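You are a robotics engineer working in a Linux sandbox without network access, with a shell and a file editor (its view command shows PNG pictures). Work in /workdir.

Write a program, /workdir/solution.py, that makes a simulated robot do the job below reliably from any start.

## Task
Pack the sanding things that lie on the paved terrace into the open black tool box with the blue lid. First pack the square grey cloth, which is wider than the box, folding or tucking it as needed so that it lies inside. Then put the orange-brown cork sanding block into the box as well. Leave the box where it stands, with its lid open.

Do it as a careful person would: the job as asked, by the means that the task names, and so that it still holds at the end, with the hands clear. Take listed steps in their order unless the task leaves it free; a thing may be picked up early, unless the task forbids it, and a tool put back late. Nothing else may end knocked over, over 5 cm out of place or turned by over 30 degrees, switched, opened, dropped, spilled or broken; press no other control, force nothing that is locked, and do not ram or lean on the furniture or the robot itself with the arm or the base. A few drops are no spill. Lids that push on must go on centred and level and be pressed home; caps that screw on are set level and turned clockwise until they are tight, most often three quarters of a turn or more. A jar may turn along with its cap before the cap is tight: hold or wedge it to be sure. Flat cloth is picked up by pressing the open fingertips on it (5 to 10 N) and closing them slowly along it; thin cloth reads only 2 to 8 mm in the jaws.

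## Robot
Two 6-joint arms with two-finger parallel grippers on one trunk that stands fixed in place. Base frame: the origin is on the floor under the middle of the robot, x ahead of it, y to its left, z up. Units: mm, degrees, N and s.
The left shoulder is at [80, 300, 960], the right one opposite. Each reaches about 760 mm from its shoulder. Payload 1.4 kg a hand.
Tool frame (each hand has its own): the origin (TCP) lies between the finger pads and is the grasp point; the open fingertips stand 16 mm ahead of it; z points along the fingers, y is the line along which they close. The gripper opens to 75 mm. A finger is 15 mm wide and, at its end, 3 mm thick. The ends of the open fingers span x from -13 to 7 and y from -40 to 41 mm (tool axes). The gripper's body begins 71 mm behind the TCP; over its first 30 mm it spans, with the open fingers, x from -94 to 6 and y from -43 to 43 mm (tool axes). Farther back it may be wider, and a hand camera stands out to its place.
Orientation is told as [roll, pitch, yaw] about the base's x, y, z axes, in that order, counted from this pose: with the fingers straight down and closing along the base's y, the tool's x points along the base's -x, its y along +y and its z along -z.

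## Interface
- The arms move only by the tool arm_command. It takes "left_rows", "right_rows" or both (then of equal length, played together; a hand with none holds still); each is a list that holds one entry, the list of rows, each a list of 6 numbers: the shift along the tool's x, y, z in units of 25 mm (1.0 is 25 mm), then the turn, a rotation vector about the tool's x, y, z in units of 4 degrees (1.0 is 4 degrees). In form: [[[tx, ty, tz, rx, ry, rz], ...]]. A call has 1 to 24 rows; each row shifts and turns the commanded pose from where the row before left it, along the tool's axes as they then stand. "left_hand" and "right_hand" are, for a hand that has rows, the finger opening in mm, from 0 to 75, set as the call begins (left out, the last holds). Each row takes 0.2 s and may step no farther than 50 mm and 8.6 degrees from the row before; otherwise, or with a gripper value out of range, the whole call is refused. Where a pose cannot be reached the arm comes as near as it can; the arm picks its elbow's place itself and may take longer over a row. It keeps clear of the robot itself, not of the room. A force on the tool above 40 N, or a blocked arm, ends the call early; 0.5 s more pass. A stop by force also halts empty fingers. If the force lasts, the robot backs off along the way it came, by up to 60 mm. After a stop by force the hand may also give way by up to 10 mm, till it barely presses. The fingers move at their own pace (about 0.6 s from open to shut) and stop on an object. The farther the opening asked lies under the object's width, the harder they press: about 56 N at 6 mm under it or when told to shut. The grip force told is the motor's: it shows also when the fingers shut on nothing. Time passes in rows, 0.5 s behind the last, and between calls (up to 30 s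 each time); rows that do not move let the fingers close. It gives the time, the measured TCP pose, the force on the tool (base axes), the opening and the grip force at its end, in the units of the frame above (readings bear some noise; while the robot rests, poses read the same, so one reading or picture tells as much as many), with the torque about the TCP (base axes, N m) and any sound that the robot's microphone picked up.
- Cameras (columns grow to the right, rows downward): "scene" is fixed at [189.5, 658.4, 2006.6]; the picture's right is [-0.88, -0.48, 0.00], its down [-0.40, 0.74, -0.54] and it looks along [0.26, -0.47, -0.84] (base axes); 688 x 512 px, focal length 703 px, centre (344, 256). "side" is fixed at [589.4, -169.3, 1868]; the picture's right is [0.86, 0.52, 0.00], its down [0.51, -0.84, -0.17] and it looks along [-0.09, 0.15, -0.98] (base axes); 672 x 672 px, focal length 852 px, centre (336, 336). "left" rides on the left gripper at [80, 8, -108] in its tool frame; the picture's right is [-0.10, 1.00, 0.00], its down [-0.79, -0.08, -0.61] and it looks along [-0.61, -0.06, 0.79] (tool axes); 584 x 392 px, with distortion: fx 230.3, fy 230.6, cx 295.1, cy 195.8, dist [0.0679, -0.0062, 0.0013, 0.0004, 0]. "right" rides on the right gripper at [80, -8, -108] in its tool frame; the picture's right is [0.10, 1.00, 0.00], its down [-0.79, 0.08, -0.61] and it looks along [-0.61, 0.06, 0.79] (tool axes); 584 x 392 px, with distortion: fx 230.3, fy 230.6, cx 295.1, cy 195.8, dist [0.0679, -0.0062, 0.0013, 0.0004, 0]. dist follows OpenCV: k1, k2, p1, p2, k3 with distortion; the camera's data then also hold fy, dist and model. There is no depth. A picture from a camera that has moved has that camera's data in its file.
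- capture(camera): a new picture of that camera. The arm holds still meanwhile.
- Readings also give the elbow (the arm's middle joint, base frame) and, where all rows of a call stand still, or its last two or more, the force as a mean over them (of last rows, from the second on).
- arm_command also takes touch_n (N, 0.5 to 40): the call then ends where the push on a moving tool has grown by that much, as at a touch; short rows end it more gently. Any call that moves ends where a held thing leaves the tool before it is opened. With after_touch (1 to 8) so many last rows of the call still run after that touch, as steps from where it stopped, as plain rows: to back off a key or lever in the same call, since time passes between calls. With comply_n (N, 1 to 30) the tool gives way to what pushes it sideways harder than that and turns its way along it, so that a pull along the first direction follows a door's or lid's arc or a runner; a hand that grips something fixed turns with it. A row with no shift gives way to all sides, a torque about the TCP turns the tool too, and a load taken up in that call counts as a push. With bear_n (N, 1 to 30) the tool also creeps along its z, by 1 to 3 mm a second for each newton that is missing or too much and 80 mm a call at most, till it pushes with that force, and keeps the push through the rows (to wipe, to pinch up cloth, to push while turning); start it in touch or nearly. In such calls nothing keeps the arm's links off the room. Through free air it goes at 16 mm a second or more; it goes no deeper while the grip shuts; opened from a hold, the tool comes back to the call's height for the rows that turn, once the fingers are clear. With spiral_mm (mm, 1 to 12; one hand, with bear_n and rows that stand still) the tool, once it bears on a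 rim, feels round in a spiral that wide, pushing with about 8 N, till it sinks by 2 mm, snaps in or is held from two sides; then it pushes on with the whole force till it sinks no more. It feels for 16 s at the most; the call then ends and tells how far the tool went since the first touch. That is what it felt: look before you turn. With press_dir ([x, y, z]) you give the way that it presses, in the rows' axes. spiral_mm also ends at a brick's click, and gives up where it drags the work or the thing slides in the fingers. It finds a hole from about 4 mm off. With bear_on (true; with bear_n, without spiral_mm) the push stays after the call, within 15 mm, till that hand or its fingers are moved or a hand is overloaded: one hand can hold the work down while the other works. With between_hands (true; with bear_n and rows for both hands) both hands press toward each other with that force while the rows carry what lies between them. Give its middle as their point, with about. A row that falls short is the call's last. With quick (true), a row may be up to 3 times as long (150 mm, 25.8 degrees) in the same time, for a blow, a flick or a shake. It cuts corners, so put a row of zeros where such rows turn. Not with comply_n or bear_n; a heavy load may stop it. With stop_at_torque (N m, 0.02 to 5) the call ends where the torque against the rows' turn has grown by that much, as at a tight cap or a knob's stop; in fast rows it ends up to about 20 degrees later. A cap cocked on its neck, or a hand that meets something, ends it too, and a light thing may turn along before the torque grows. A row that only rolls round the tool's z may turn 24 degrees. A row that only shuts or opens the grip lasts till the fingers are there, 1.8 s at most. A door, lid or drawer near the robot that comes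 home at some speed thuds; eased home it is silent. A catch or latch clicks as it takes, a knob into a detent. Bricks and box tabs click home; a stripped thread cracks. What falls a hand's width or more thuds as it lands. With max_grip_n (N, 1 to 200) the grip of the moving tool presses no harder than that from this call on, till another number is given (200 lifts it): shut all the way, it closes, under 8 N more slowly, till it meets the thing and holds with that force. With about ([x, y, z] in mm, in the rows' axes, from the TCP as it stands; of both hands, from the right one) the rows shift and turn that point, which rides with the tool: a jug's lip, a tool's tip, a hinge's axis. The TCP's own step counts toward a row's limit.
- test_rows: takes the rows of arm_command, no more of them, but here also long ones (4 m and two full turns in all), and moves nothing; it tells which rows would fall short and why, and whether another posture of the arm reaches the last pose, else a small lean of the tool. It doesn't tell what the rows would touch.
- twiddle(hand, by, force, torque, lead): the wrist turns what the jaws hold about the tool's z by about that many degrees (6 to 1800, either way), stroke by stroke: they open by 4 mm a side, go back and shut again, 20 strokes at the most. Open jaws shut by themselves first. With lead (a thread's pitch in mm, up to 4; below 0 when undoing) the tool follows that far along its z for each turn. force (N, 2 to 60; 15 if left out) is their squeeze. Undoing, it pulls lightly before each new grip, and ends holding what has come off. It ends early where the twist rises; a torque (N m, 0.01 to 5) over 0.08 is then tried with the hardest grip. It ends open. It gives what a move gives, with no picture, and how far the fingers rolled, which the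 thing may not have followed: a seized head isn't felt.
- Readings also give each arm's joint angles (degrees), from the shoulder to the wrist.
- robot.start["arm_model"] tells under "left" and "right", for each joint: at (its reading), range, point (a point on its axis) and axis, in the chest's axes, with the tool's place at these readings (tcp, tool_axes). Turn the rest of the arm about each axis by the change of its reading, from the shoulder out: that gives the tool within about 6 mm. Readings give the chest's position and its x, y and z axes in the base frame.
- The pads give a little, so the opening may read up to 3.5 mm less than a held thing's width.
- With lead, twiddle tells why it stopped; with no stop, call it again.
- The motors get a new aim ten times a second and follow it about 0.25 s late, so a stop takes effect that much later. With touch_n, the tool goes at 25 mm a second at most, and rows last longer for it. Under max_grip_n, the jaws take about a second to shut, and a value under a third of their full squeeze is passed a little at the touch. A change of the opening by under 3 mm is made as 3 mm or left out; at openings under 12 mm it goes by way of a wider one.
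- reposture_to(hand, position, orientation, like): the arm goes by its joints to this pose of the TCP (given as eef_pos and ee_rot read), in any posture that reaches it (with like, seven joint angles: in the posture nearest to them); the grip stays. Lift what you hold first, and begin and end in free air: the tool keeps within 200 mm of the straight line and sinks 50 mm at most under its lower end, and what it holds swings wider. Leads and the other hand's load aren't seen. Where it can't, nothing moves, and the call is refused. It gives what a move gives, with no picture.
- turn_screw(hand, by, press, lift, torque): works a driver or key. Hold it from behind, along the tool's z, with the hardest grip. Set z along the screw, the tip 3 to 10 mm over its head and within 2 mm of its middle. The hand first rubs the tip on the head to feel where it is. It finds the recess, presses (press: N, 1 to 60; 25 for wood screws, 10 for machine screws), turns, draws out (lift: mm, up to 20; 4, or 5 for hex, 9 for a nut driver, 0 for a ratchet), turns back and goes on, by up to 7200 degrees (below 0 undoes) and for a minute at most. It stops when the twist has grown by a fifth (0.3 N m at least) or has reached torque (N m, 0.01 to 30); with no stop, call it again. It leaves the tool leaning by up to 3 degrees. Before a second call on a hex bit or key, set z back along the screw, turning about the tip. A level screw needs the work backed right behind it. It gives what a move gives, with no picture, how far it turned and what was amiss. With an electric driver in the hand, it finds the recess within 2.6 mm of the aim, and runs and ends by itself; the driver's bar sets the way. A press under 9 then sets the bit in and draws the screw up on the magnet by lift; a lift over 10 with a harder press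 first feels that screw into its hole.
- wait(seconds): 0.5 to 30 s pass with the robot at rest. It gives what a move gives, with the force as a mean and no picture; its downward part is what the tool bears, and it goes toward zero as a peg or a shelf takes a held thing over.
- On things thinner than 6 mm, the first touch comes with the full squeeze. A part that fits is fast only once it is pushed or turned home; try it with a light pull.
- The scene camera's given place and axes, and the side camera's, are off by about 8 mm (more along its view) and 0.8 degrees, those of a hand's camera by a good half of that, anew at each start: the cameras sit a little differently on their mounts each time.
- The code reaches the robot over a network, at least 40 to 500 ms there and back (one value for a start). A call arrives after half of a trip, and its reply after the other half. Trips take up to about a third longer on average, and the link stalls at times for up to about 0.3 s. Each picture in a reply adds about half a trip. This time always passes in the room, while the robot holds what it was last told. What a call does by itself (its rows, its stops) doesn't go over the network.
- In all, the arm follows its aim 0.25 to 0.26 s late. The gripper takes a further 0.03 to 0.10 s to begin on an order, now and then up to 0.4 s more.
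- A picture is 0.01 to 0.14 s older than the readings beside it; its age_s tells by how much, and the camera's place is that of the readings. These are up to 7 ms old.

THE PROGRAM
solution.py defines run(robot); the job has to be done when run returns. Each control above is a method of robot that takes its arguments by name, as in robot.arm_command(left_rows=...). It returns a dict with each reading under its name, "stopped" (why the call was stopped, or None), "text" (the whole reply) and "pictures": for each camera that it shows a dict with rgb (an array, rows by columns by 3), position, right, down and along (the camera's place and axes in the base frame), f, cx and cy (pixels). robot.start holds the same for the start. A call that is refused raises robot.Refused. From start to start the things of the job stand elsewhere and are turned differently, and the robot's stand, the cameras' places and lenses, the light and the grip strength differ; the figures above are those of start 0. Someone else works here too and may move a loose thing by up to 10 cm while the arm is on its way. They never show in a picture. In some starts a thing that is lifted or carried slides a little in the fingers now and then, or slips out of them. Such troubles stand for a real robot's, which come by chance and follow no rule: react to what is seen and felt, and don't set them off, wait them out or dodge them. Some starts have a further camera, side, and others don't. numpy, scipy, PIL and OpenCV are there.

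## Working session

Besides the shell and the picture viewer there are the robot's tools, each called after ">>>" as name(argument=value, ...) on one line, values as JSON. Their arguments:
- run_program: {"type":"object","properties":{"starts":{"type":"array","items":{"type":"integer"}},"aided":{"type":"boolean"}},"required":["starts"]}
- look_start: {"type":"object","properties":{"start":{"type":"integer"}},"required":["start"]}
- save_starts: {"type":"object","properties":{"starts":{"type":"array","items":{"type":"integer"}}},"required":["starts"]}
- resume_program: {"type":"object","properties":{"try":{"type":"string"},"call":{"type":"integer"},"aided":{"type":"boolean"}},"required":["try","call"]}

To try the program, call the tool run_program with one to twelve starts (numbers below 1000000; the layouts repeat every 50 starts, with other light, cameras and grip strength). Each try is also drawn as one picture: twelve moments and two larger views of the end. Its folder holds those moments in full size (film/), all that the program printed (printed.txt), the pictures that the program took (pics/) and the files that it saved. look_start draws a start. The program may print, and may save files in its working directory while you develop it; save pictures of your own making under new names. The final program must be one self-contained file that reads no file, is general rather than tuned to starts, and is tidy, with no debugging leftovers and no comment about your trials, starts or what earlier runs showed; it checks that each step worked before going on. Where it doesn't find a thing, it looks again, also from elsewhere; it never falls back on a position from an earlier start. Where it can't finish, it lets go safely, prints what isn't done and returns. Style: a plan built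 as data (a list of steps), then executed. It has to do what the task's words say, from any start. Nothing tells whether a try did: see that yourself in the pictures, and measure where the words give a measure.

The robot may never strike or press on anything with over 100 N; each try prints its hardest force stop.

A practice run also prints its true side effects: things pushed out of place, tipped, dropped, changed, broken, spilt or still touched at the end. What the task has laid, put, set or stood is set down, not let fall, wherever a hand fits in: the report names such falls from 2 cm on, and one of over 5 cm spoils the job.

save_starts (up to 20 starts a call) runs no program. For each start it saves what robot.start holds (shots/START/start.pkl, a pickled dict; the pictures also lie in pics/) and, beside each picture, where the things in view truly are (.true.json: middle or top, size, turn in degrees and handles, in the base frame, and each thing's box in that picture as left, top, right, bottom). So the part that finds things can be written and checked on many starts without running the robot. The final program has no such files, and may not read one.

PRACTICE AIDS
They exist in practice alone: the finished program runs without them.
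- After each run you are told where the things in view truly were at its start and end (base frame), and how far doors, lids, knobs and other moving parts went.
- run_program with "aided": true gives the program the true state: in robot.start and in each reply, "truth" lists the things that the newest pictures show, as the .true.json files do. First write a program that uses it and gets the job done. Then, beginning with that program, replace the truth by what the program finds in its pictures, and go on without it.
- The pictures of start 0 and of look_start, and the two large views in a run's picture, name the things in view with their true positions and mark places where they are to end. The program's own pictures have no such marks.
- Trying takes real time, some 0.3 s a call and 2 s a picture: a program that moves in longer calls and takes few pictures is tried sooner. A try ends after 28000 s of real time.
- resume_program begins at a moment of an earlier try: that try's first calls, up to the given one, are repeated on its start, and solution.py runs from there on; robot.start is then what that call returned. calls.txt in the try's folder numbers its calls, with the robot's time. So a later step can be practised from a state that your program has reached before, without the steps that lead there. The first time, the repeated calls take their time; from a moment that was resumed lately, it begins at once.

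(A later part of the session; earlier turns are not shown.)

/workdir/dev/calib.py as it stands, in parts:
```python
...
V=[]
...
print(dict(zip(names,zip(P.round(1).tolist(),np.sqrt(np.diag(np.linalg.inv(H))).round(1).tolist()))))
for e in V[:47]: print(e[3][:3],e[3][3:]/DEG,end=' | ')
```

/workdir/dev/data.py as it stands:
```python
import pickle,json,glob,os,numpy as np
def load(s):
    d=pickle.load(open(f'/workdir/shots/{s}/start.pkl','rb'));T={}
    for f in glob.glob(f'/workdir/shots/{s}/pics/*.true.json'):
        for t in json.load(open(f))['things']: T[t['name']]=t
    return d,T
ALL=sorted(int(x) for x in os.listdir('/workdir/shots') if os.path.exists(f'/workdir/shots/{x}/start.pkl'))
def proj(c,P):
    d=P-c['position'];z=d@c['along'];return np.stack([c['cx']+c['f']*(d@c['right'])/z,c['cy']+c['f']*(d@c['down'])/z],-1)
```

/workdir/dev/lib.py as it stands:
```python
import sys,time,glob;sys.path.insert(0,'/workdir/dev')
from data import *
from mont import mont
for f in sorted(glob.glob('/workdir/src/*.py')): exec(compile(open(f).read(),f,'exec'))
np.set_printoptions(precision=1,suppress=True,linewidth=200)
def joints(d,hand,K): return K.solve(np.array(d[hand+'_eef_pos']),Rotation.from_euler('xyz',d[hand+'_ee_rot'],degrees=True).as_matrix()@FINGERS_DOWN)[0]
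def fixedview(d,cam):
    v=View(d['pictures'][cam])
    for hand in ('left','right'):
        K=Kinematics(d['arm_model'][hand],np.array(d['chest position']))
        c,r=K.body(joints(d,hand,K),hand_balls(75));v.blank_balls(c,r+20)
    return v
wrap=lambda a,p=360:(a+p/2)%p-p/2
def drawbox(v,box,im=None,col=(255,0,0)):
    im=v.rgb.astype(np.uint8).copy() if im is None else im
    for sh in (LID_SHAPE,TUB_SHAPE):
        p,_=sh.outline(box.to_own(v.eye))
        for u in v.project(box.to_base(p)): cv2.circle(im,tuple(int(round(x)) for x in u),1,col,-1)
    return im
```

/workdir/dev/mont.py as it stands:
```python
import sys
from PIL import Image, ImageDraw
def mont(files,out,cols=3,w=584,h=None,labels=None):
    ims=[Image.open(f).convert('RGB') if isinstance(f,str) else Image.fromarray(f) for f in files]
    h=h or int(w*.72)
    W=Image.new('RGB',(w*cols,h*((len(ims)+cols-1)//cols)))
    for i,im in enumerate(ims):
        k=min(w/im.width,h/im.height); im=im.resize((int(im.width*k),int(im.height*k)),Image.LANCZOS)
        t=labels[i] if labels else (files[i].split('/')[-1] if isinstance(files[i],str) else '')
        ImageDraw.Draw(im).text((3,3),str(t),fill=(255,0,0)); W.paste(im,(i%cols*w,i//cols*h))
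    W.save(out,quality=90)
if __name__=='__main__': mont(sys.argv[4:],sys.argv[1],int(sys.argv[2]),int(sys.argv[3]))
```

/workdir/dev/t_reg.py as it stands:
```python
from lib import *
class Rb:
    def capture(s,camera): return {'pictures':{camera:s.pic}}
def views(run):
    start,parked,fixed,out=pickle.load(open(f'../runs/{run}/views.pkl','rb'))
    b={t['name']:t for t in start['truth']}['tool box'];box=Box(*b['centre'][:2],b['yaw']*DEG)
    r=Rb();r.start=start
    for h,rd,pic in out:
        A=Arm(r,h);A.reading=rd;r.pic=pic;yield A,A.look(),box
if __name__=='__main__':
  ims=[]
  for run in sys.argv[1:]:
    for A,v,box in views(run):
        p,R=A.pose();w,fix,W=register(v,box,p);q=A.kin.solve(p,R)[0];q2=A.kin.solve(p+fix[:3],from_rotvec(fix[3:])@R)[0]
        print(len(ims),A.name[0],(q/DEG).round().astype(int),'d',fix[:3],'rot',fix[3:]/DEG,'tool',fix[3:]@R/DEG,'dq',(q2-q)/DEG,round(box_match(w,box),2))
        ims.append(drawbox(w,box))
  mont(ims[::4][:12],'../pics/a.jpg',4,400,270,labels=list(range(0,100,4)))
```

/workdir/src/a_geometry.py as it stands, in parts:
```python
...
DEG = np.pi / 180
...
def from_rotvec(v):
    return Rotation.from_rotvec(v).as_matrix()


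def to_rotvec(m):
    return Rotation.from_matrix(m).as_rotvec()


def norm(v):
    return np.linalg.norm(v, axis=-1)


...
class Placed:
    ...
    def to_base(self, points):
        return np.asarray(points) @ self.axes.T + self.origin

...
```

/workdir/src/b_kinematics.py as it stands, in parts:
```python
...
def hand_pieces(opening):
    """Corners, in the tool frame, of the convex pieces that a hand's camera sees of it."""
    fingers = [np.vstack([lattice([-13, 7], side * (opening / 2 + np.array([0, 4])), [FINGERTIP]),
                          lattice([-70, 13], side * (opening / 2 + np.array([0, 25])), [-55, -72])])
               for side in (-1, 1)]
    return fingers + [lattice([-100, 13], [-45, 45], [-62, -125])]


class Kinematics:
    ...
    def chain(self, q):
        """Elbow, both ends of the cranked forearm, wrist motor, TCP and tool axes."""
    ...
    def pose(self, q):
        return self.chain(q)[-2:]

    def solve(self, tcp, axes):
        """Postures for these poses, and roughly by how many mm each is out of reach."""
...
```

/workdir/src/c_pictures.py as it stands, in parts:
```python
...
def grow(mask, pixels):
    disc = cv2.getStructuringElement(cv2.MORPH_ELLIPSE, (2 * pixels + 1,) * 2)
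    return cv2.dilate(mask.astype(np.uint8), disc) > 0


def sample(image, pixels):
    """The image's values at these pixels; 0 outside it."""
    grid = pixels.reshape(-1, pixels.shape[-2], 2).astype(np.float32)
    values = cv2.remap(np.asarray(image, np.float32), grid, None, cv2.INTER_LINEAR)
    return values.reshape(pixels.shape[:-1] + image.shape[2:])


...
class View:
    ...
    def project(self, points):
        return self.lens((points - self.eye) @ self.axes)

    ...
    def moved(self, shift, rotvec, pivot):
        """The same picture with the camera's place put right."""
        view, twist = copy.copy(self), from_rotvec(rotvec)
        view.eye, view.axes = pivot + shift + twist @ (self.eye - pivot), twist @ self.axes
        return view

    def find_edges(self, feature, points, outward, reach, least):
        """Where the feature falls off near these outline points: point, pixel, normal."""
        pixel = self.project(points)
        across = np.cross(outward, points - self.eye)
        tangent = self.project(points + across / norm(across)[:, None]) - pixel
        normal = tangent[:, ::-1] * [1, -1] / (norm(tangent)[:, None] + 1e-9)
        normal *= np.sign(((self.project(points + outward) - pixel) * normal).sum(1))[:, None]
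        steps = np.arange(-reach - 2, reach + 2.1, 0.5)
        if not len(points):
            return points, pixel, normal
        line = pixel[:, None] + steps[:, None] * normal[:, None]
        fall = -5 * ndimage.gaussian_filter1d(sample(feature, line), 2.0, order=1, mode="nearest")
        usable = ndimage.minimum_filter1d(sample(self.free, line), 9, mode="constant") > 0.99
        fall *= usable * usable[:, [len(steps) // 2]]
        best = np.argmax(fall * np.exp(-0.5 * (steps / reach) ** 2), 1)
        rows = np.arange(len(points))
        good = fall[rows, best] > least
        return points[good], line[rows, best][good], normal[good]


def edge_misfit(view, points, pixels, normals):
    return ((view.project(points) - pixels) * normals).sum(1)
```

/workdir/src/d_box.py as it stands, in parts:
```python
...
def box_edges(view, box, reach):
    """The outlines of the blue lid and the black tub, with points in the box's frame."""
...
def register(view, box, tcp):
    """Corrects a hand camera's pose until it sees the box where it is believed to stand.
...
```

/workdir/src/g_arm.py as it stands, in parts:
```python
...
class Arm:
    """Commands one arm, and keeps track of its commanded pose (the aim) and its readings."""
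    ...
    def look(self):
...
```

```bash
cd /workdir/dev; python3 - <<'E'
s=open('../src/c_pictures.py').read()
i=s.index("        steps = np.arange(-reach");j=s.index("def edge_misfit")
s=s[:i]+'''        if not len(points):
            return points, pixel, normal
        steps, rows = np.arange(-reach - 3, reach + 3.1, 0.5), np.arange(len(points))
        line = pixel[:, None] + steps[:, None] * normal[:, None]

        def slope(image, sigma):
            return ndimage.gaussian_filter1d(sample(image, line), sigma, 1, 1, mode="nearest")

        usable = ndimage.minimum_filter1d(sample(self.free, line), 9, mode="constant") > 0.99
        fall = -5 * slope(feature, 2.0) * usable * usable[:, [len(steps) // 2]]
        best = np.argmax(fall * np.exp(-0.5 * (steps / reach) ** 2), 1)
        good = fall[rows, best] > least
        change = norm(slope(self.rgb, 1.4))
        best = np.argmax((change * (abs(steps - steps[best, None]) <= 2))[:, 1:-1], 1) + 1
        before, peak, after = (change[rows, best + k] for k in (-1, 0, 1))
        good &= (peak > before) & (peak > after)
        offset = steps[best] + 0.25 * (after - before) / (abs(2 * peak - before - after) + 1e-6)
        return points[good], (pixel + offset[:, None] * normal)[good], normal[good]


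'''+s[j:]
open('../src/c_pictures.py','w').write(s)
s=open('calib.py').read()
s=s[:s.index("for e in V[:47]")]
open('calib.py','w').write(s)
E
python3 calib.py 006_start28 006_start47 006_start12 | head -5
cat > t_bundle.py <<'E'
from lib import *
from t_reg import views
for run in sys.argv[1:]:
  for hand in ('left','right'):
    D=[]
    for A,v,box in views(run):
        if A.name!=hand: continue
        p,R=A.pose();w,fix,W=register(v,box,p);K=A.kin
        D.append([K.solve(p,R)[0],p,R,v,box_edges(w,box,3),w])
    print('   free',np.array([np.mean(np.minimum(abs(edge_misfit(w,box.to_base(e[0]),*e[1:])),2)) for *_,e,w in D])*10)
    def model(x,q,p,R,v):
        a,b,c,m,t,_=K.chain(q);rad=lambda u:norm((u-K.base)[:2])
        sag=np.array([0,x[12]*(rad(a)+rad(c)+rad(t))/1200,x[13]*(rad(c)+rad(t)-2*rad(a))/500,x[14]*(rad(t)-rad(c))/200,0,0])
        p2,R2=K.pose(q+x[:6]+sag);w=v.moved(p2+R2@x[6:9]-p,to_rotvec(R2@from_rotvec(x[9:12])@R.T),p);w.focal=v.focal*(1+x[15]);return w
    for name,sp in (('joints',[.03]*6+[3]*3+[.006]*3+[1e-6]*4),('+sag',[.03]*6+[3]*3+[.006]*3+[.02]*4)):
        sp=np.array(sp);x=np.zeros(16);E=[d[4] for d in D]
        for reach in (8,5,3,3):
            g=lambda x:[edge_misfit(model(x,*d[:4]),box.to_base(e[0]),*e[1:]) for d,e in zip(D,E)]
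            x=least_squares(lambda x:np.r_[np.concatenate(g(x))*.2,x/sp*.5],x,x_scale=sp,loss='soft_l1',f_scale=.3,max_nfev=12).x
            E=[box_edges(model(x,*d[:4]),box,reach) for d in D]
        print(run,hand,name,'dq',x[:6]/DEG,'cam',x[6:9],x[9:12]/DEG,'sag',x[12:15]/DEG,'f%',round(x[15]*100,1))
        print('      res',np.array([np.mean(np.minimum(abs(r),2)) for r in g(x)])*10)
E
python3 t_bundle.py 006_start28 006_start47 006_start12
```

```text
[0.4, 0.96, 2.16] [200.  102.2 120.1  11.2 195.5  97.6 201.7 104.6   1.7  57.7  15.3  13.6   2.2]
[0.39, 0.95, 2.3] [200.  102.4 120.2  10.8 195.   97.7 201.9 104.8   2.   57.9  14.4  13.5   2.5]
[0.36, 0.93, 2.29] [200.  102.5 120.3  10.5 194.7  97.8 202.1 104.9   2.1  58.   14.1  13.4   2.7]
[0.33, 0.92, 2.35] [200.  102.5 120.3  10.4 194.5  97.8 202.2 105.    2.2  58.   14.   13.3   2.8]
[0.32, 0.92, 2.35] [200.  102.6 120.3  10.3 194.3  97.9 202.3 105.1   2.2  58.1  14.   13.3   2.9]
   free [7.9 6.6 6.3 6.  5.7 5.7 5.4 6.2 5.4 5.7]
006_start28 left joints dq [-0.6 -0.7  1.6 -3.7  0.1  0.6] cam [ 0.9 -1.3 -9.5] [ 0.  -0.6 -0. ] sag [ 0.  0. -0.] f% -0.0
      res [10.4  9.8 11.5 12.9 14.1 14.1 13.5  8.2  9.4 10.1]
006_start28 left +sag dq [-0.3 -4.3  3.1 -3.8 -0.2  0.7] cam [-5.8 -2.8 -4.8] [-0.3 -0.5 -0. ] sag [ 3.5 -0.  -0.3] f% -0.9
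      res [ 9.1  7.6  9.6  7.8  7.8  7.7  6.6  8.   6.6 10.3]
   free [8.3 7.2 7.6 6.5 6.2 4.8 7.2 6.6 7.1 8.8]
006_start28 right joints dq [-0.2  0.3  0.4  0.3  0.5  1.9] cam [-0.7  1.2 -1. ] [-0.2  0.3 -0. ] sag [-0.  0.  0.] f% -0.0
      res [10.5 10.3  9.2  8.7  9.8  8.6  7.2  8.2  9.5 10.1]
006_start28 right +sag dq [-0.1  0.5 -0.1  0.2  0.4  1.8] cam [-1.6  2.   0.5] [-0.1  0.2 -0.1] sag [-0.1  0.1  0.4] f% -0.8
      res [11.3 10.9  8.8  8.   9.5  8.3  7.2  6.8  9.5  9.9]
   free [6.5 6.6 5.7 4.3]
006_start47 left joints dq [ 0.2  0.3  0.3  0.2 -0.9 -1.8] cam [0.2 3.3 4.5] [0.1 0.7 0. ] sag [0. 0. 0.] f% 0.0
      res [9.  8.  5.8 6.4]
006_start47 left +sag dq [ 0.4  0.4 -0.9  0.1 -1.5 -2. ] cam [2.8 2.4 3.9] [0.  0.9 0. ] sag [ 0.9 -0.2  1.4] f% 0.9
      res [7.5 7.9 6.6 5.3]
   free [3.5 6.8 7.2 4.6 3.9]
006_start47 right joints dq [-0.9 -0.9  0.8  0.9  0.7 -0.7] cam [-6.4 -0.3  8. ] [ 0.6 -0.2  0. ] sag [0. 0. 0.] f% 0.0
      res [ 5.2  7.  10.8  8.2  6.9]
006_start47 right +sag dq [-0.7 -3.2  0.7 -0.1  0.3 -1. ] cam [-6.2 -0.1  5.3] [0.3 0.  0. ] sag [ 2.1  0.9 -0.2] f% 0.1
      res [ 4.5  6.5 10.3  8.2  6.2]
   free [7.  5.9 8.6 5.9 6.1 3.4 3.5 5.8 4.5 3.8]
006_start12 left joints dq [ 1.   0.6 -0.4  1.9 -1.9 -3.5] cam [-3.  -1.5 -8.8] [ 0.2 -0.4  0.1] sag [-0.  0.  0.] f% -0.0
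      res [9.7 8.2 9.7 9.2 7.1 6.9 7.3 9.  7.9 7.2]
006_start12 left +sag dq [ 0.9  1.1 -0.5  1.6 -1.8 -3.4] cam [-3.8 -1.5 -7.4] [ 0.1 -0.4  0.1] sag [-1.2  0.2  0.5] f% -0.1
      res [9.8 8.6 8.8 9.  7.6 6.6 8.1 7.9 5.1 6.2]
   free [7.5 5.9 8.2 3.9 7.7 7.6 6.6 5.2 5.9 7.4]
006_start12 right joints dq [ 0.3 -0.1  0.3  0.9 -1.3 -0.6] cam [-1.5  0.2  9. ] [-0.1 -0.2  0. ] sag [ 0. -0.  0.] f% -0.0
      res [12.7 10.  11.2 10.5 13.9 10.3 10.9  9.2  9.4 11.1]
006_start12 right +sag dq [ 0.2  0.2 -0.4  1.4 -1.1 -0.4] cam [-1.7  0.4 12.8] [ 0.2 -0.4  0. ] sag [-0.1 -0.1  0.6] f% -0.8
      res [10.   9.9 11.5  7.4 13.5 10.6 10.   8.4  9.8  8.6]
```

```bash
cd /workdir/dev; rm -f ../pics/a.jpg; cat > t.py <<'E'
from lib import *
from t_reg import Rb
ims=[]
for s,h in ((0,'left'),(4,'left'),(7,'left'),(0,'right'),(7,'right'),(10,'right')):
    d,T=load(s);r=Rb();r.start=d;r.pic=d['pictures'][h];A=Arm(r,h);v=A.look();p,R=A.pose()
    print((v.eye-p)@R,v.focal,v.centre,v.rgb.shape,(R.T@v.axes*100).ravel())
    im=(255*(v.rgb/255)**.6).astype(np.uint8);im[grow(v.free,1)&~v.free]=(0,255,0);im=cv2.resize(im,None,fx=2,fy=2,interpolation=cv2.INTER_CUBIC)
    for u in v.project(p+np.vstack(hand_pieces(75))@R.T): cv2.circle(im,tuple(int(x) for x in u*2+1),3,(255,0,0),-1)
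    ims.append(im[240:720,140:1040])
mont(ims,'../pics/a.jpg',3,600,320)
E
python3 t.py
```

```text
[  81.     7.3 -108. ] [230.3 230.6] [294.6 195.3] (392, 584, 3) [ -9.8 -78.7 -61.   99.5  -7.8  -6.   -0.1 -61.3  79. ]
[  80.7    8.  -107.9] [230.3 230.6] [294.6 195.3] (392, 584, 3) [ -9.9 -78.6 -61.   99.5  -7.9  -6.   -0.1 -61.3  79. ]
[  78.8    8.6 -108.1] [230.3 230.6] [294.6 195.3] (392, 584, 3) [ -9.9 -78.8 -60.8  99.5  -7.8  -6.1   0.  -61.1  79.1]
[  79.4   -7.3 -107.5] [230.3 230.6] [294.6 195.3] (392, 584, 3) [  9.7 -78.6 -61.   99.5   7.6   6.   -0.1 -61.3  79. ]
[  80.1   -8.4 -107.6] [230.3 230.6] [294.6 195.3] (392, 584, 3) [  9.6 -78.7 -60.9  99.5   7.7   5.8   0.1 -61.2  79.1]
[  80.2   -7.2 -107.7] [230.3 230.6] [294.6 195.3] (392, 584, 3) [  9.6 -78.6 -61.   99.5   7.7   5.7   0.2 -61.3  79. ]
```

View /workdir/pics/a.jpg

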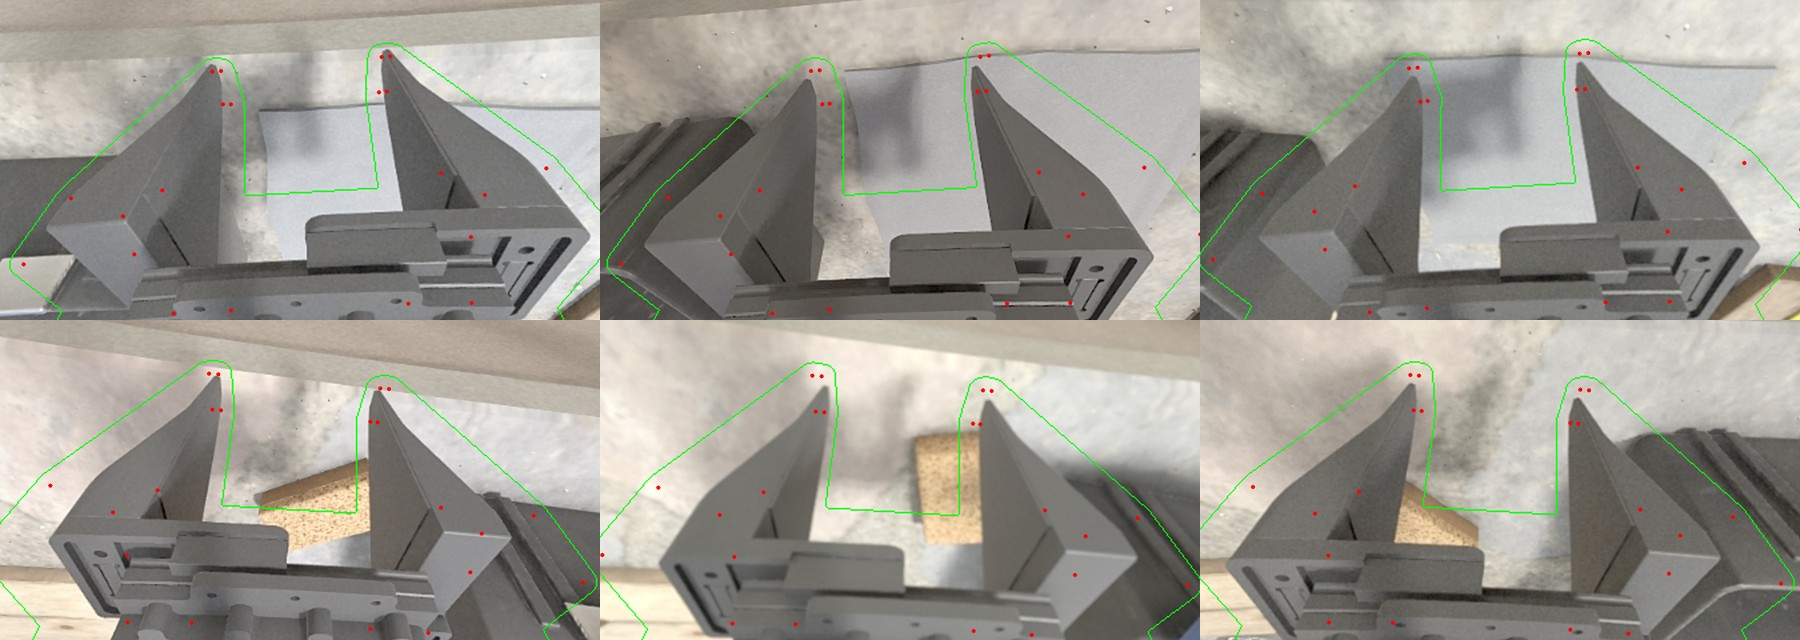

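```bash
cd /workdir && ls -R src dev | head -60 && wc -l src/*.py && cat src/a_geometry.py src/b_kinematics.py
```

```text
dev:
armview.py
boxview.py
calib.py
collect.py
data.py
feas.py
handview.py
k0.py
lib.py
mont.py
t.py
t_box.py
t_bundle.py
t_joint.py
t_reg.py

src:
a_geometry.py
b_kinematics.py
c_pictures.py
d_box.py
g_arm.py
h_plan.py
  136 src/a_geometry.py
  103 src/b_kinematics.py
  166 src/c_pictures.py
   78 src/d_box.py
   73 src/g_arm.py
   40 src/h_plan.py
  596 total
"""Pack the grey cloth, then the cork sanding block, into the open tool box.

Lengths are in mm and angles in radians, in the base frame unless said otherwise.
"""
import copy

import cv2
import numpy as np
from scipy import ndimage
from scipy.optimize import least_squares, minimize
from scipy.spatial import ConvexHull
from scipy.spatial.transform import Rotation

DEG = np.pi / 180
UP = np.array([0.0, 0.0, 1.0])
FINGERS_DOWN = np.diag([-1.0, 1.0, -1.0])

TERRACE = 800.0                              # height of the paving
TUB = np.array([200.0, 102.0, 120.0])        # half length, half width, height
TUB_FLOOR = 5.0
HINGE = np.array([0.0, 106.0, 124.0])        # in the box's frame
LID = np.array([201.5, 105.0, 57.0])         # half length, half width, depth
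LID_ANGLE = 105 * DEG
BLOCK = np.array([55.0, 31.0, 30.0])         # half length, half width, height
CLOTH_SIDE = 265.0
OPEN = 75.0
FINGERTIP = 16.0                             # ahead of the TCP


# ---------------------------------------------------------------- geometry

def turn(axis, angle):
    """Rotation matrices about the x (0), y (1) or z (2) axis."""
    angle = np.asarray(angle, float)
    i, j = (axis + 1) % 3, (axis + 2) % 3
    m = np.zeros(angle.shape + (3, 3))
    m[..., axis, axis] = 1
    m[..., i, i] = m[..., j, j] = np.cos(angle)
    m[..., j, i] = np.sin(angle)
    m[..., i, j] = -m[..., j, i]
    return m


def from_rotvec(v):
    return Rotation.from_rotvec(v).as_matrix()


def to_rotvec(m):
    return Rotation.from_matrix(m).as_rotvec()


def norm(v):
    return np.linalg.norm(v, axis=-1)


def xyz(x, y, z):
    return np.stack(np.broadcast_arrays(x, y, z), -1).astype(float)


def lattice(xs, ys, zs):
    return xyz(*np.meshgrid(xs, ys, zs)).reshape(-1, 3)


def rounded_rectangle(half_x, half_y, radius, z):
    """The outline of a level rectangle with round corners, anticlockwise."""
    a = (np.arange(4)[:, None] * 90 + np.linspace(0, 90, 5)).ravel() * DEG
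    sx, sy = np.repeat([[1, -1, -1, 1], [1, 1, -1, -1]], 5, axis=1)
    return xyz(sx * (half_x - radius) + radius * np.cos(a),
               sy * (half_y - radius) + radius * np.sin(a), z)


def cuboid_distance(*beyond):
    """Signed distance to a cuboid, from how far a point lies beyond each pair of faces."""
    outside = np.sqrt(sum(np.maximum(d, 0) ** 2 for d in beyond))
    return outside + np.minimum(np.maximum.reduce(beyond), 0)


def evolve(cost, low, high, first=4000, size=120, rounds=50):
    """Differential evolution; cost rates a whole batch of candidates at once."""
    rng = np.random.default_rng(0)
    pool = rng.uniform(low, high, (first, len(low)))
    value = cost(pool)
    keep = np.argsort(value)[:size]
    pool, value = pool[keep], value[keep]
    for _ in range(rounds):
        leader = pool[np.argsort(value)[rng.integers(size // 5, size=size)]]
        a, b = pool[rng.integers(size, size=(2, size))]
        step = rng.uniform(0.3, 0.9, (size, 1)) * (leader - pool + a - b)
        trial = np.clip(pool + step, low, high)
        trial_value = cost(trial)
        better = trial_value < value
        pool[better], value[better] = trial[better], trial_value[better]
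    return pool[np.argmin(value)], value.min()


class Placed:
    """A thing that stands level; its frame starts under its middle, x along its length."""

    def __init__(self, x, y, yaw, z=TERRACE):
        self.origin, self.yaw, self.axes = np.array([x, y, z], float), yaw, turn(2, yaw)

    def to_base(self, points):
        return np.asarray(points) @ self.axes.T + self.origin

    def to_own(self, points):
        return (points - self.origin) @ self.axes


class Box(Placed):
    """The tool box; the hinge lies on its +y side."""

    LID_TURN = turn(0, -LID_ANGLE)

    def lid_distance(self, points):
        shut = (self.to_own(points) - HINGE) @ self.LID_TURN + HINGE * [0, 1, 0]
        x, y, z = np.moveaxis(shut, -1, 0).astype(np.float32)
        half_x, half_y, depth = LID.tolist()
        shell = cuboid_distance(abs(x) - half_x + 5, abs(y + 2) - half_y + 3,
                                abs(z - depth / 2) - depth / 2 + 5) - 5
        handle = cuboid_distance(abs(x) - 90, abs(y) - 20, abs(z - depth) - 28)
        return np.minimum(shell, handle)

    def wall_distance(self, points):
        x, y, z = np.moveaxis(self.to_own(points), -1, 0).astype(np.float32)
        half_x, half_y, height = TUB.tolist()
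        from_wall = abs(cuboid_distance(abs(x) - half_x + 12, abs(y) - half_y + 12) - 9) - 3
        return cuboid_distance(from_wall, z - height)

    def distance(self, points):
        return np.minimum(self.lid_distance(points), self.wall_distance(points))

    def depth_within(self, points):
        """How far inside the walls the points lie, seen from above."""
        return (TUB[:2] - abs(self.to_own(points)[..., :2])).min(-1)


# ---------------------------------------------------------------- the arm's shape

def balls(centres, radius):
    return np.c_[centres, np.broadcast_to(radius, len(centres))]


def hand_balls(opening, camera_y=0.0):
    """Balls (x, y, z, radius) in the tool frame that cover a hand and its camera."""
    half = opening / 2
    both = np.array([-1, 1])
    stalk = np.linspace(0.1, 0.85, 8)
    return np.vstack([
        balls(lattice([-8, 2], both * (half - 1), [11]), 6),
        balls(lattice([-16, 0], both * (half + 2), [-10]), 10),
        balls(lattice([-34, -3], both * (half + 6), [-33]), 14),
        balls(lattice([-88, -59, -30, -1], both * max(half + 11, 30), [-62]), 15),
        balls(lattice([-81, -44, -7], [-30, 30], [-79]), 16),
        balls(lattice([-80], [0], [-98]), 19),
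        balls(lattice([-44], [0], [-110, -140, -170]), 32),
        balls(xyz(104 * stalk - 15, camera_y * stalk, -122), 8),
        balls(lattice([89], [camera_y], [-120]), 19)])


def hand_pieces(opening):
    """Corners, in the tool frame, of the convex pieces that a hand's camera sees of it."""
    fingers = [np.vstack([lattice([-13, 7], side * (opening / 2 + np.array([0, 4])), [FINGERTIP]),
                          lattice([-70, 13], side * (opening / 2 + np.array([0, 25])), [-55, -72])])
               for side in (-1, 1)]
    return fingers + [lattice([-100, 13], [-45, 45], [-62, -125])]


class Kinematics:
    """One arm. A posture is (azimuth, shoulder, elbow, wrist pitch, wrist bend, roll)."""

    def __init__(self, model, chest):
        point, at = np.array(model["point"]) + chest, np.array(model["at"]) * DEG
        tool = np.array(model["tool_axes"]).T
        wrist = point[6] + tool[:, 2] * ((point[5] - point[6]) @ tool[:, 2])
        self.base = np.r_[point[0, :2], point[1, 2]]
        self.offset, self.upper, self.fore, self.neck = norm(
            np.diff([self.base, point[1], point[3], point[4], wrist], axis=0))
        self.wrist_in_tool = (wrist - model["tcp"] - chest) @ tool
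        self.crank = at[1] + at[3] - np.arccos((point[4] - point[3])[2] / self.fore)
        self.low = np.array([-110, -40, 30, -80, -78, -110]) * DEG
        self.high = np.array([110, 108, 160, 81, 78, 110]) * DEG

    def chain(self, q):
        """Elbow, both ends of the cranked forearm, wrist motor, TCP and tool axes."""
        azimuth, shoulder, elbow, pitch, bend, roll = np.moveaxis(np.asarray(q), -1, 0)

        def link(from_up):
            return xyz(np.sin(from_up) * np.cos(azimuth), np.sin(from_up) * np.sin(azimuth),
                       np.cos(from_up))

        total = shoulder + elbow + pitch
        a = self.base + self.offset * link(np.pi / 2) + self.upper * link(shoulder)
        b = a + self.fore * np.sin(self.crank) * link(shoulder + elbow - np.pi / 2)
        c = a + self.fore * link(shoulder + elbow - self.crank)
        wrist = c + self.neck * link(total)
        axes = (turn(2, azimuth) @ turn(1, total - np.pi) @ turn(0, bend) @ turn(2, roll)
                @ FINGERS_DOWN)
        motor = wrist + 64 * link(total - np.pi / 2)
        return a, b, c, motor, wrist - axes @ self.wrist_in_tool, axes

    def pose(self, q):
        return self.chain(q)[-2:]

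    def solve(self, tcp, axes):
        """Postures for these poses, and roughly by how many mm each is out of reach."""
        wrist = tcp + axes @ self.wrist_in_tool - self.base
        azimuth = np.arctan2(wrist[..., 1], wrist[..., 0])
        m = turn(2, -azimuth) @ axes @ FINGERS_DOWN
        total = np.pi + np.arctan2(m[..., 0, 2], m[..., 2, 2])
        bend = -np.arcsin(np.clip(m[..., 1, 2], -1, 1))
        roll = np.arctan2(m[..., 1, 0], m[..., 1, 1])
        out = norm(wrist[..., :2]) - self.offset - self.neck * np.sin(total)
        rise = wrist[..., 2] - self.neck * np.cos(total)
        span = np.hypot(out, rise)
        fold = np.arccos(np.clip((span ** 2 - self.upper ** 2 - self.fore ** 2)
                                 / (2 * self.upper * self.fore), -1, 1))
        shoulder = np.arctan2(out, rise) - np.arctan2(self.fore * np.sin(fold),
                                                      self.upper + self.fore * np.cos(fold))
        elbow = fold + self.crank
        q = np.stack([azimuth, shoulder, elbow, total - shoulder - elbow, bend, roll], -1)
        beyond = abs(q - np.clip(q, self.low, self.high)) @ [200, 200, 20, 200, 200, 200]
        return q, beyond + np.maximum(span - self.upper - self.fore, 0)

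    def leaning(self, tcp, tilt, bend, roll):
        """Tool axes that lean outward and sideways, as seen from the shoulder."""
        way = tcp - self.base
        return (turn(2, np.arctan2(way[..., 1], way[..., 0])) @ turn(1, -tilt) @ turn(0, bend)
                @ turn(2, roll) @ FINGERS_DOWN)

    def body(self, q, hand):
        """Centres and radii of balls that cover the arm and these balls of its hand."""
        a, b, c, motor, tcp, axes = self.chain(q)
        arm = [a + (self.base - a) * t for t in np.linspace(0, 0.8, 6)]
        arm += [b + (c - b) * t for t in np.linspace(0.1, 1, 9)] + [motor]
        radii = [50] + [40] * 5 + [42, 37, 35, 35, 35, 35, 37, 40, 40] + [45]
        carried = tcp[..., None, :] + hand[:, :3] @ np.swapaxes(axes, -1, -2)
        return np.concatenate([np.stack(arm, -2), carried], -2), np.r_[radii, hand[:, 3]]
```

```bash
cd /workdir && cat src/c_pictures.py src/d_box.py
```

```text
# ---------------------------------------------------------------- pictures

def ramp(value, zero, one):
    return np.clip((value - zero) / (one - zero), 0, 1)


def blur(image, sigma):
    return cv2.GaussianBlur(np.asarray(image, np.float32), (0, 0), sigma)


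def grow(mask, pixels):
    disc = cv2.getStructuringElement(cv2.MORPH_ELLIPSE, (2 * pixels + 1,) * 2)
    return cv2.dilate(mask.astype(np.uint8), disc) > 0


def sample(image, pixels):
    """The image's values at these pixels; 0 outside it."""
    grid = pixels.reshape(-1, pixels.shape[-2], 2).astype(np.float32)
    values = cv2.remap(np.asarray(image, np.float32), grid, None, cv2.INTER_LINEAR)
    return values.reshape(pixels.shape[:-1] + image.shape[2:])


def patches(mask, least):
    """The mask's connected parts of at least that many pixels, largest first."""
    labels, _ = ndimage.label(mask)
    sizes = np.bincount(labels.ravel())
    return [labels == i for i in np.argsort(-sizes) if i and sizes[i] >= least]


class Solid:
    """A convex shape, for its outline in a picture and for what it hides."""

    def __init__(self, corners, spacing=8.0):
        hull = ConvexHull(corners)
        self.corners = corners[hull.vertices]
        self.faces = np.unique(hull.equations.round(4), axis=0)
        marks = []
        for i, triangle in enumerate(hull.simplices):
            for k, j in enumerate(hull.neighbors[i]):
                sides = hull.equations[[i, j], :3]
                if j < i or sides[0] @ sides[1] > 0.9999:
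                    continue
                a, b = corners[np.delete(triangle, k)]
                count = int(norm(b - a) / spacing + 0.5)
                marks += [[a + (b - a) * (n + 0.5) / count, (b - a) / norm(b - a), *sides]
                          for n in range(count)]
        self.marks = np.array(marks)

    def outline(self, eye):
        """Points on the outline seen from the eye, and the way outward from each."""
        point, along, one, other = np.moveaxis(self.marks, 1, 0)
        on = ((eye - point) * one).sum(1) * ((eye - point) * other).sum(1) < 0
        out = np.cross(along, eye - point)
        out *= (np.sign((out * (one + other)).sum(1)) / norm(out))[:, None]
        return point[on], out[on]

    def hides(self, eye, points):
        start = self.faces[:, :3] @ eye + self.faces[:, 3]
        rate = (points - eye) @ self.faces[:, :3].T + 1e-9
        enter = np.where(rate < 0, -start / rate, 0).max(-1)
        leave = np.where(rate > 0, -start / rate, 1).min(-1)
        return np.maximum(enter, 0) < np.minimum(leave, 0.99)


TUB_SHAPE = Solid(np.vstack([rounded_rectangle(*(TUB[:2] - 4.5), 11, 2),
                             rounded_rectangle(*TUB[:2], 11, TUB[2])]))
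LID_SHAPE = Solid((np.vstack([rounded_rectangle(*(LID[:2] - inset), 16 - inset, HINGE[2] + z)
                              for inset, z in ((0, 2), (2.5, LID[2] - 13), (6, LID[2] - 4),
                                               (15, LID[2]))])
                   - HINGE) @ Box.LID_TURN.T + HINGE)
BLOCK_SHAPE = Solid(np.vstack([rounded_rectangle(*BLOCK[:2], 3, z) for z in (0, BLOCK[2])]), 3.0)


class View:
    """One picture with its camera; free marks the pixels that the robot does not cover."""

    def __init__(self, picture):
        self.rgb = np.asarray(picture["rgb"], np.float32)
        self.eye = np.array(picture["position"], float)
        self.axes = np.array([picture[k] for k in ("right", "down", "along")], float).T
        self.focal = np.array([picture["f"], picture.get("fy", picture["f"])])
        self.centre = np.array([picture["cx"], picture["cy"]]) - 0.5
        self.distortion = np.array(picture.get("dist", np.zeros(5)), float)
        self.free = np.ones(self.rgb.shape[:2], bool)
        self.shade = np.log(self.rgb.mean(2) + 8)
        red, green, blue = np.moveaxis(np.log(blur(self.rgb, 0.7) + 8), 2, 0)
        self.tint = np.dstack([red - blue, green - (red + blue) / 2])
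        grey = norm(self.tint * [1, 3]) < 0.35
        black = grey & (self.shade < np.percentile(self.shade[grey], 25))
        self.tint -= np.median(self.tint[black], 0)
        self.blueness = ramp(-self.tint[..., 0], 0.1, 0.55)
        self.blue = grow(~grow(self.blueness < 0.4, 6), 6)
        self.dark = self.shade < np.percentile(self.shade, 75) - 0.3

    def lens(self, local):
        """Pixels of points given in the camera's own axes."""
        ahead = np.maximum(local[..., 2], 1e-3 + norm(local[..., :2]) / 2.2)
        x, y = local[..., 0] / ahead, local[..., 1] / ahead
        k1, k2, p1, p2, k3 = self.distortion
        r = x * x + y * y
        gain = 1 + r * (k1 + r * (k2 + r * k3))
        return self.centre + self.focal * np.stack(
            [x * gain + 2 * p1 * x * y + p2 * (r + 2 * x * x),
             y * gain + 2 * p2 * x * y + p1 * (r + 2 * y * y)], -1)

    def project(self, points):
        return self.lens((points - self.eye) @ self.axes)

    def ray(self, pixel):
        flat = (np.array([[pixel]], float) - self.centre) / self.focal
        return self.axes @ np.r_[cv2.undistortPoints(flat, np.eye(3), self.distortion).ravel(), 1]

    def on_level(self, pixel, z):
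        ray = self.ray(pixel)
        return self.eye + ray * (z - self.eye[2]) / min(ray[2], -1e-3)

    def paint(self, corners):
        """The pixels that a convex shape covers."""
        mask = np.zeros(self.free.shape, np.uint8)
        outline = cv2.convexHull(np.round(self.project(corners) * 8).astype(np.int32))
        return cv2.fillConvexPoly(mask, outline, 1, shift=3) > 0

    def blank_balls(self, centres, radii):
        mask = self.free.astype(np.uint8)
        sizes = radii * self.focal[0] / norm(centres - self.eye)
        for (u, v), size in zip(self.project(centres), sizes):
            cv2.circle(mask, (int(u), int(v)), int(size), 0, -1)
        self.free = mask > 0

    def moved(self, shift, rotvec, pivot):
        """The same picture with the camera's place put right."""
        view, twist = copy.copy(self), from_rotvec(rotvec)
        view.eye, view.axes = pivot + shift + twist @ (self.eye - pivot), twist @ self.axes
        return view

    def find_edges(self, feature, points, outward, reach, least):
        """Where the feature falls off near these outline points: point, pixel, normal."""
        pixel = self.project(points)
        across = np.cross(outward, points - self.eye)
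        tangent = self.project(points + across / norm(across)[:, None]) - pixel
        normal = tangent[:, ::-1] * [1, -1] / (norm(tangent)[:, None] + 1e-9)
        normal *= np.sign(((self.project(points + outward) - pixel) * normal).sum(1))[:, None]
        if not len(points):
            return points, pixel, normal
        steps, rows = np.arange(-reach - 3, reach + 3.1, 0.5), np.arange(len(points))
        line = pixel[:, None] + steps[:, None] * normal[:, None]

        def slope(image, sigma):
            return ndimage.gaussian_filter1d(sample(image, line), sigma, 1, 1, mode="nearest")

        usable = ndimage.minimum_filter1d(sample(self.free, line), 9, mode="constant") > 0.99
        fall = -5 * slope(feature, 2.0) * usable * usable[:, [len(steps) // 2]]
        best = np.argmax(fall * np.exp(-0.5 * (steps / reach) ** 2), 1)
        good = fall[rows, best] > least
        change = norm(slope(self.rgb, 1.4))
        best = np.argmax((change * (abs(steps - steps[best, None]) <= 2))[:, 1:-1], 1) + 1
        before, peak, after = (change[rows, best + k] for k in (-1, 0, 1))
        good &= (peak > before) & (peak > after)
        offset = steps[best] + 0.25 * (after - before) / (abs(2 * peak - before - after) + 1e-6)
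        return points[good], (pixel + offset[:, None] * normal)[good], normal[good]


def edge_misfit(view, points, pixels, normals):
    return ((view.project(points) - pixels) * normals).sum(1)


# ---------------------------------------------------------------- finding the box

def box_edges(view, box, reach):
    """The outlines of the blue lid and the black tub, with points in the box's frame."""
    eye, found = box.to_own(view.eye), []
    for shape, other, feature in ((LID_SHAPE, TUB_SHAPE, view.blueness),
                                  (TUB_SHAPE, LID_SHAPE, -view.shade)):
        points, outward = shape.outline(eye)
        beyond = eye + 3 * (points + 6 * outward - eye)
        keep = ~other.hides(eye, beyond if shape is TUB_SHAPE else points) & (points[:, 2] > 10)
        points, pixels, normals = view.find_edges(
            feature, box.to_base(points[keep]), outward[keep] @ box.axes.T, reach, 0.2)
        found.append((box.to_own(points), pixels, normals))
    return [np.concatenate(part) for part in zip(*found)]


def box_match(view, box):
    """How well blue and black lie where this box would show them, up to 1."""
    lid = view.paint(box.to_base(LID_SHAPE.corners))
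    tub = view.paint(box.to_base(TUB_SHAPE.corners)) & ~lid & view.free
    wrong = ((lid & ~view.blue & view.free).sum() + (view.blue & ~lid).sum()
             + 0.5 * (tub & ~view.dark).sum())
    right = (lid & view.blue).sum() + 0.1 * (tub & view.dark).sum()
    return right / (right + wrong + 1)


def fit_box(view, box):
    """Shifts and turns a guessed box until it fits the picture: by areas, then by edges."""
    pose = np.r_[box.origin[:2], box.yaw]
    simplex = pose + np.vstack([np.zeros(3), np.diag([25, 25, 0.1])])
    pose = minimize(lambda p: -box_match(view, Box(*p)), pose, method="Nelder-Mead",
                    options={"initial_simplex": simplex, "maxfev": 70}).x
    for reach in (8, 4):
        points, pixels, normals = box_edges(view, Box(*pose), reach)
        if len(points) < 20:
            break
        pose = least_squares(
            lambda p: edge_misfit(view, Box(*p).to_base(points), pixels, normals), pose,
            loss="cauchy", f_scale=reach / 3, x_scale=[1, 1, 0.005]).x
    return Box(*pose)


def box_in_view(view):
    """The box as this camera sees it, or None."""
    guesses = []
    for patch in patches(view.blue, 1500)[:2]:
        lid_middle = LID_SHAPE.corners.mean(0)
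        seen = view.on_level(ndimage.center_of_mass(patch)[::-1], TERRACE + lid_middle[2])
        ring = [Box(*(seen - turn(2, yaw) @ lid_middle)[:2], yaw)
                for yaw in np.arange(0, 360, 8) * DEG]
        scores = np.array([box_match(view, box) for box in ring])
        peaks = scores >= ndimage.maximum_filter1d(scores, 5, mode="wrap")
        guesses += [fit_box(view, ring[i]) for i in np.argsort(-scores * peaks)[:3]]
    best = max(guesses, key=lambda box: box_match(view, box), default=None)
    return best if best and box_match(view, best) > 0.5 else None


def register(view, box, tcp):
    """Corrects a hand camera's pose until it sees the box where it is believed to stand.

    Returns the corrected view, the correction (shift, turn about the TCP) and its weight matrix.
    """
    simplex = np.vstack([np.zeros(3), 0.08 * np.eye(3)])
    swing = minimize(lambda w: -box_match(view.moved(0, w, view.eye), box), simplex[0],
                     method="Nelder-Mead", options={"initial_simplex": simplex, "maxfev": 60}).x
    fix = np.r_[np.cross(swing, tcp - view.eye), swing]
    spread = np.array([25, 25, 10, 0.06, 0.06, 0.06])
    for reach in (30, 20, 12, 7, 4, 3):
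        points, pixels, normals = box_edges(view.moved(fix[:3], fix[3:], tcp), box, reach)
        points = box.to_base(points)
        fit = least_squares(
            lambda p: np.r_[edge_misfit(view.moved(p[:3], p[3:], tcp), points, pixels, normals),
                            p / spread * reach / 3],
            fix, loss="cauchy", f_scale=reach / 3, x_scale=spread)
        fix = fit.x
    return view.moved(fix[:3], fix[3:], tcp), fix, fit.jac.T @ fit.jac
```

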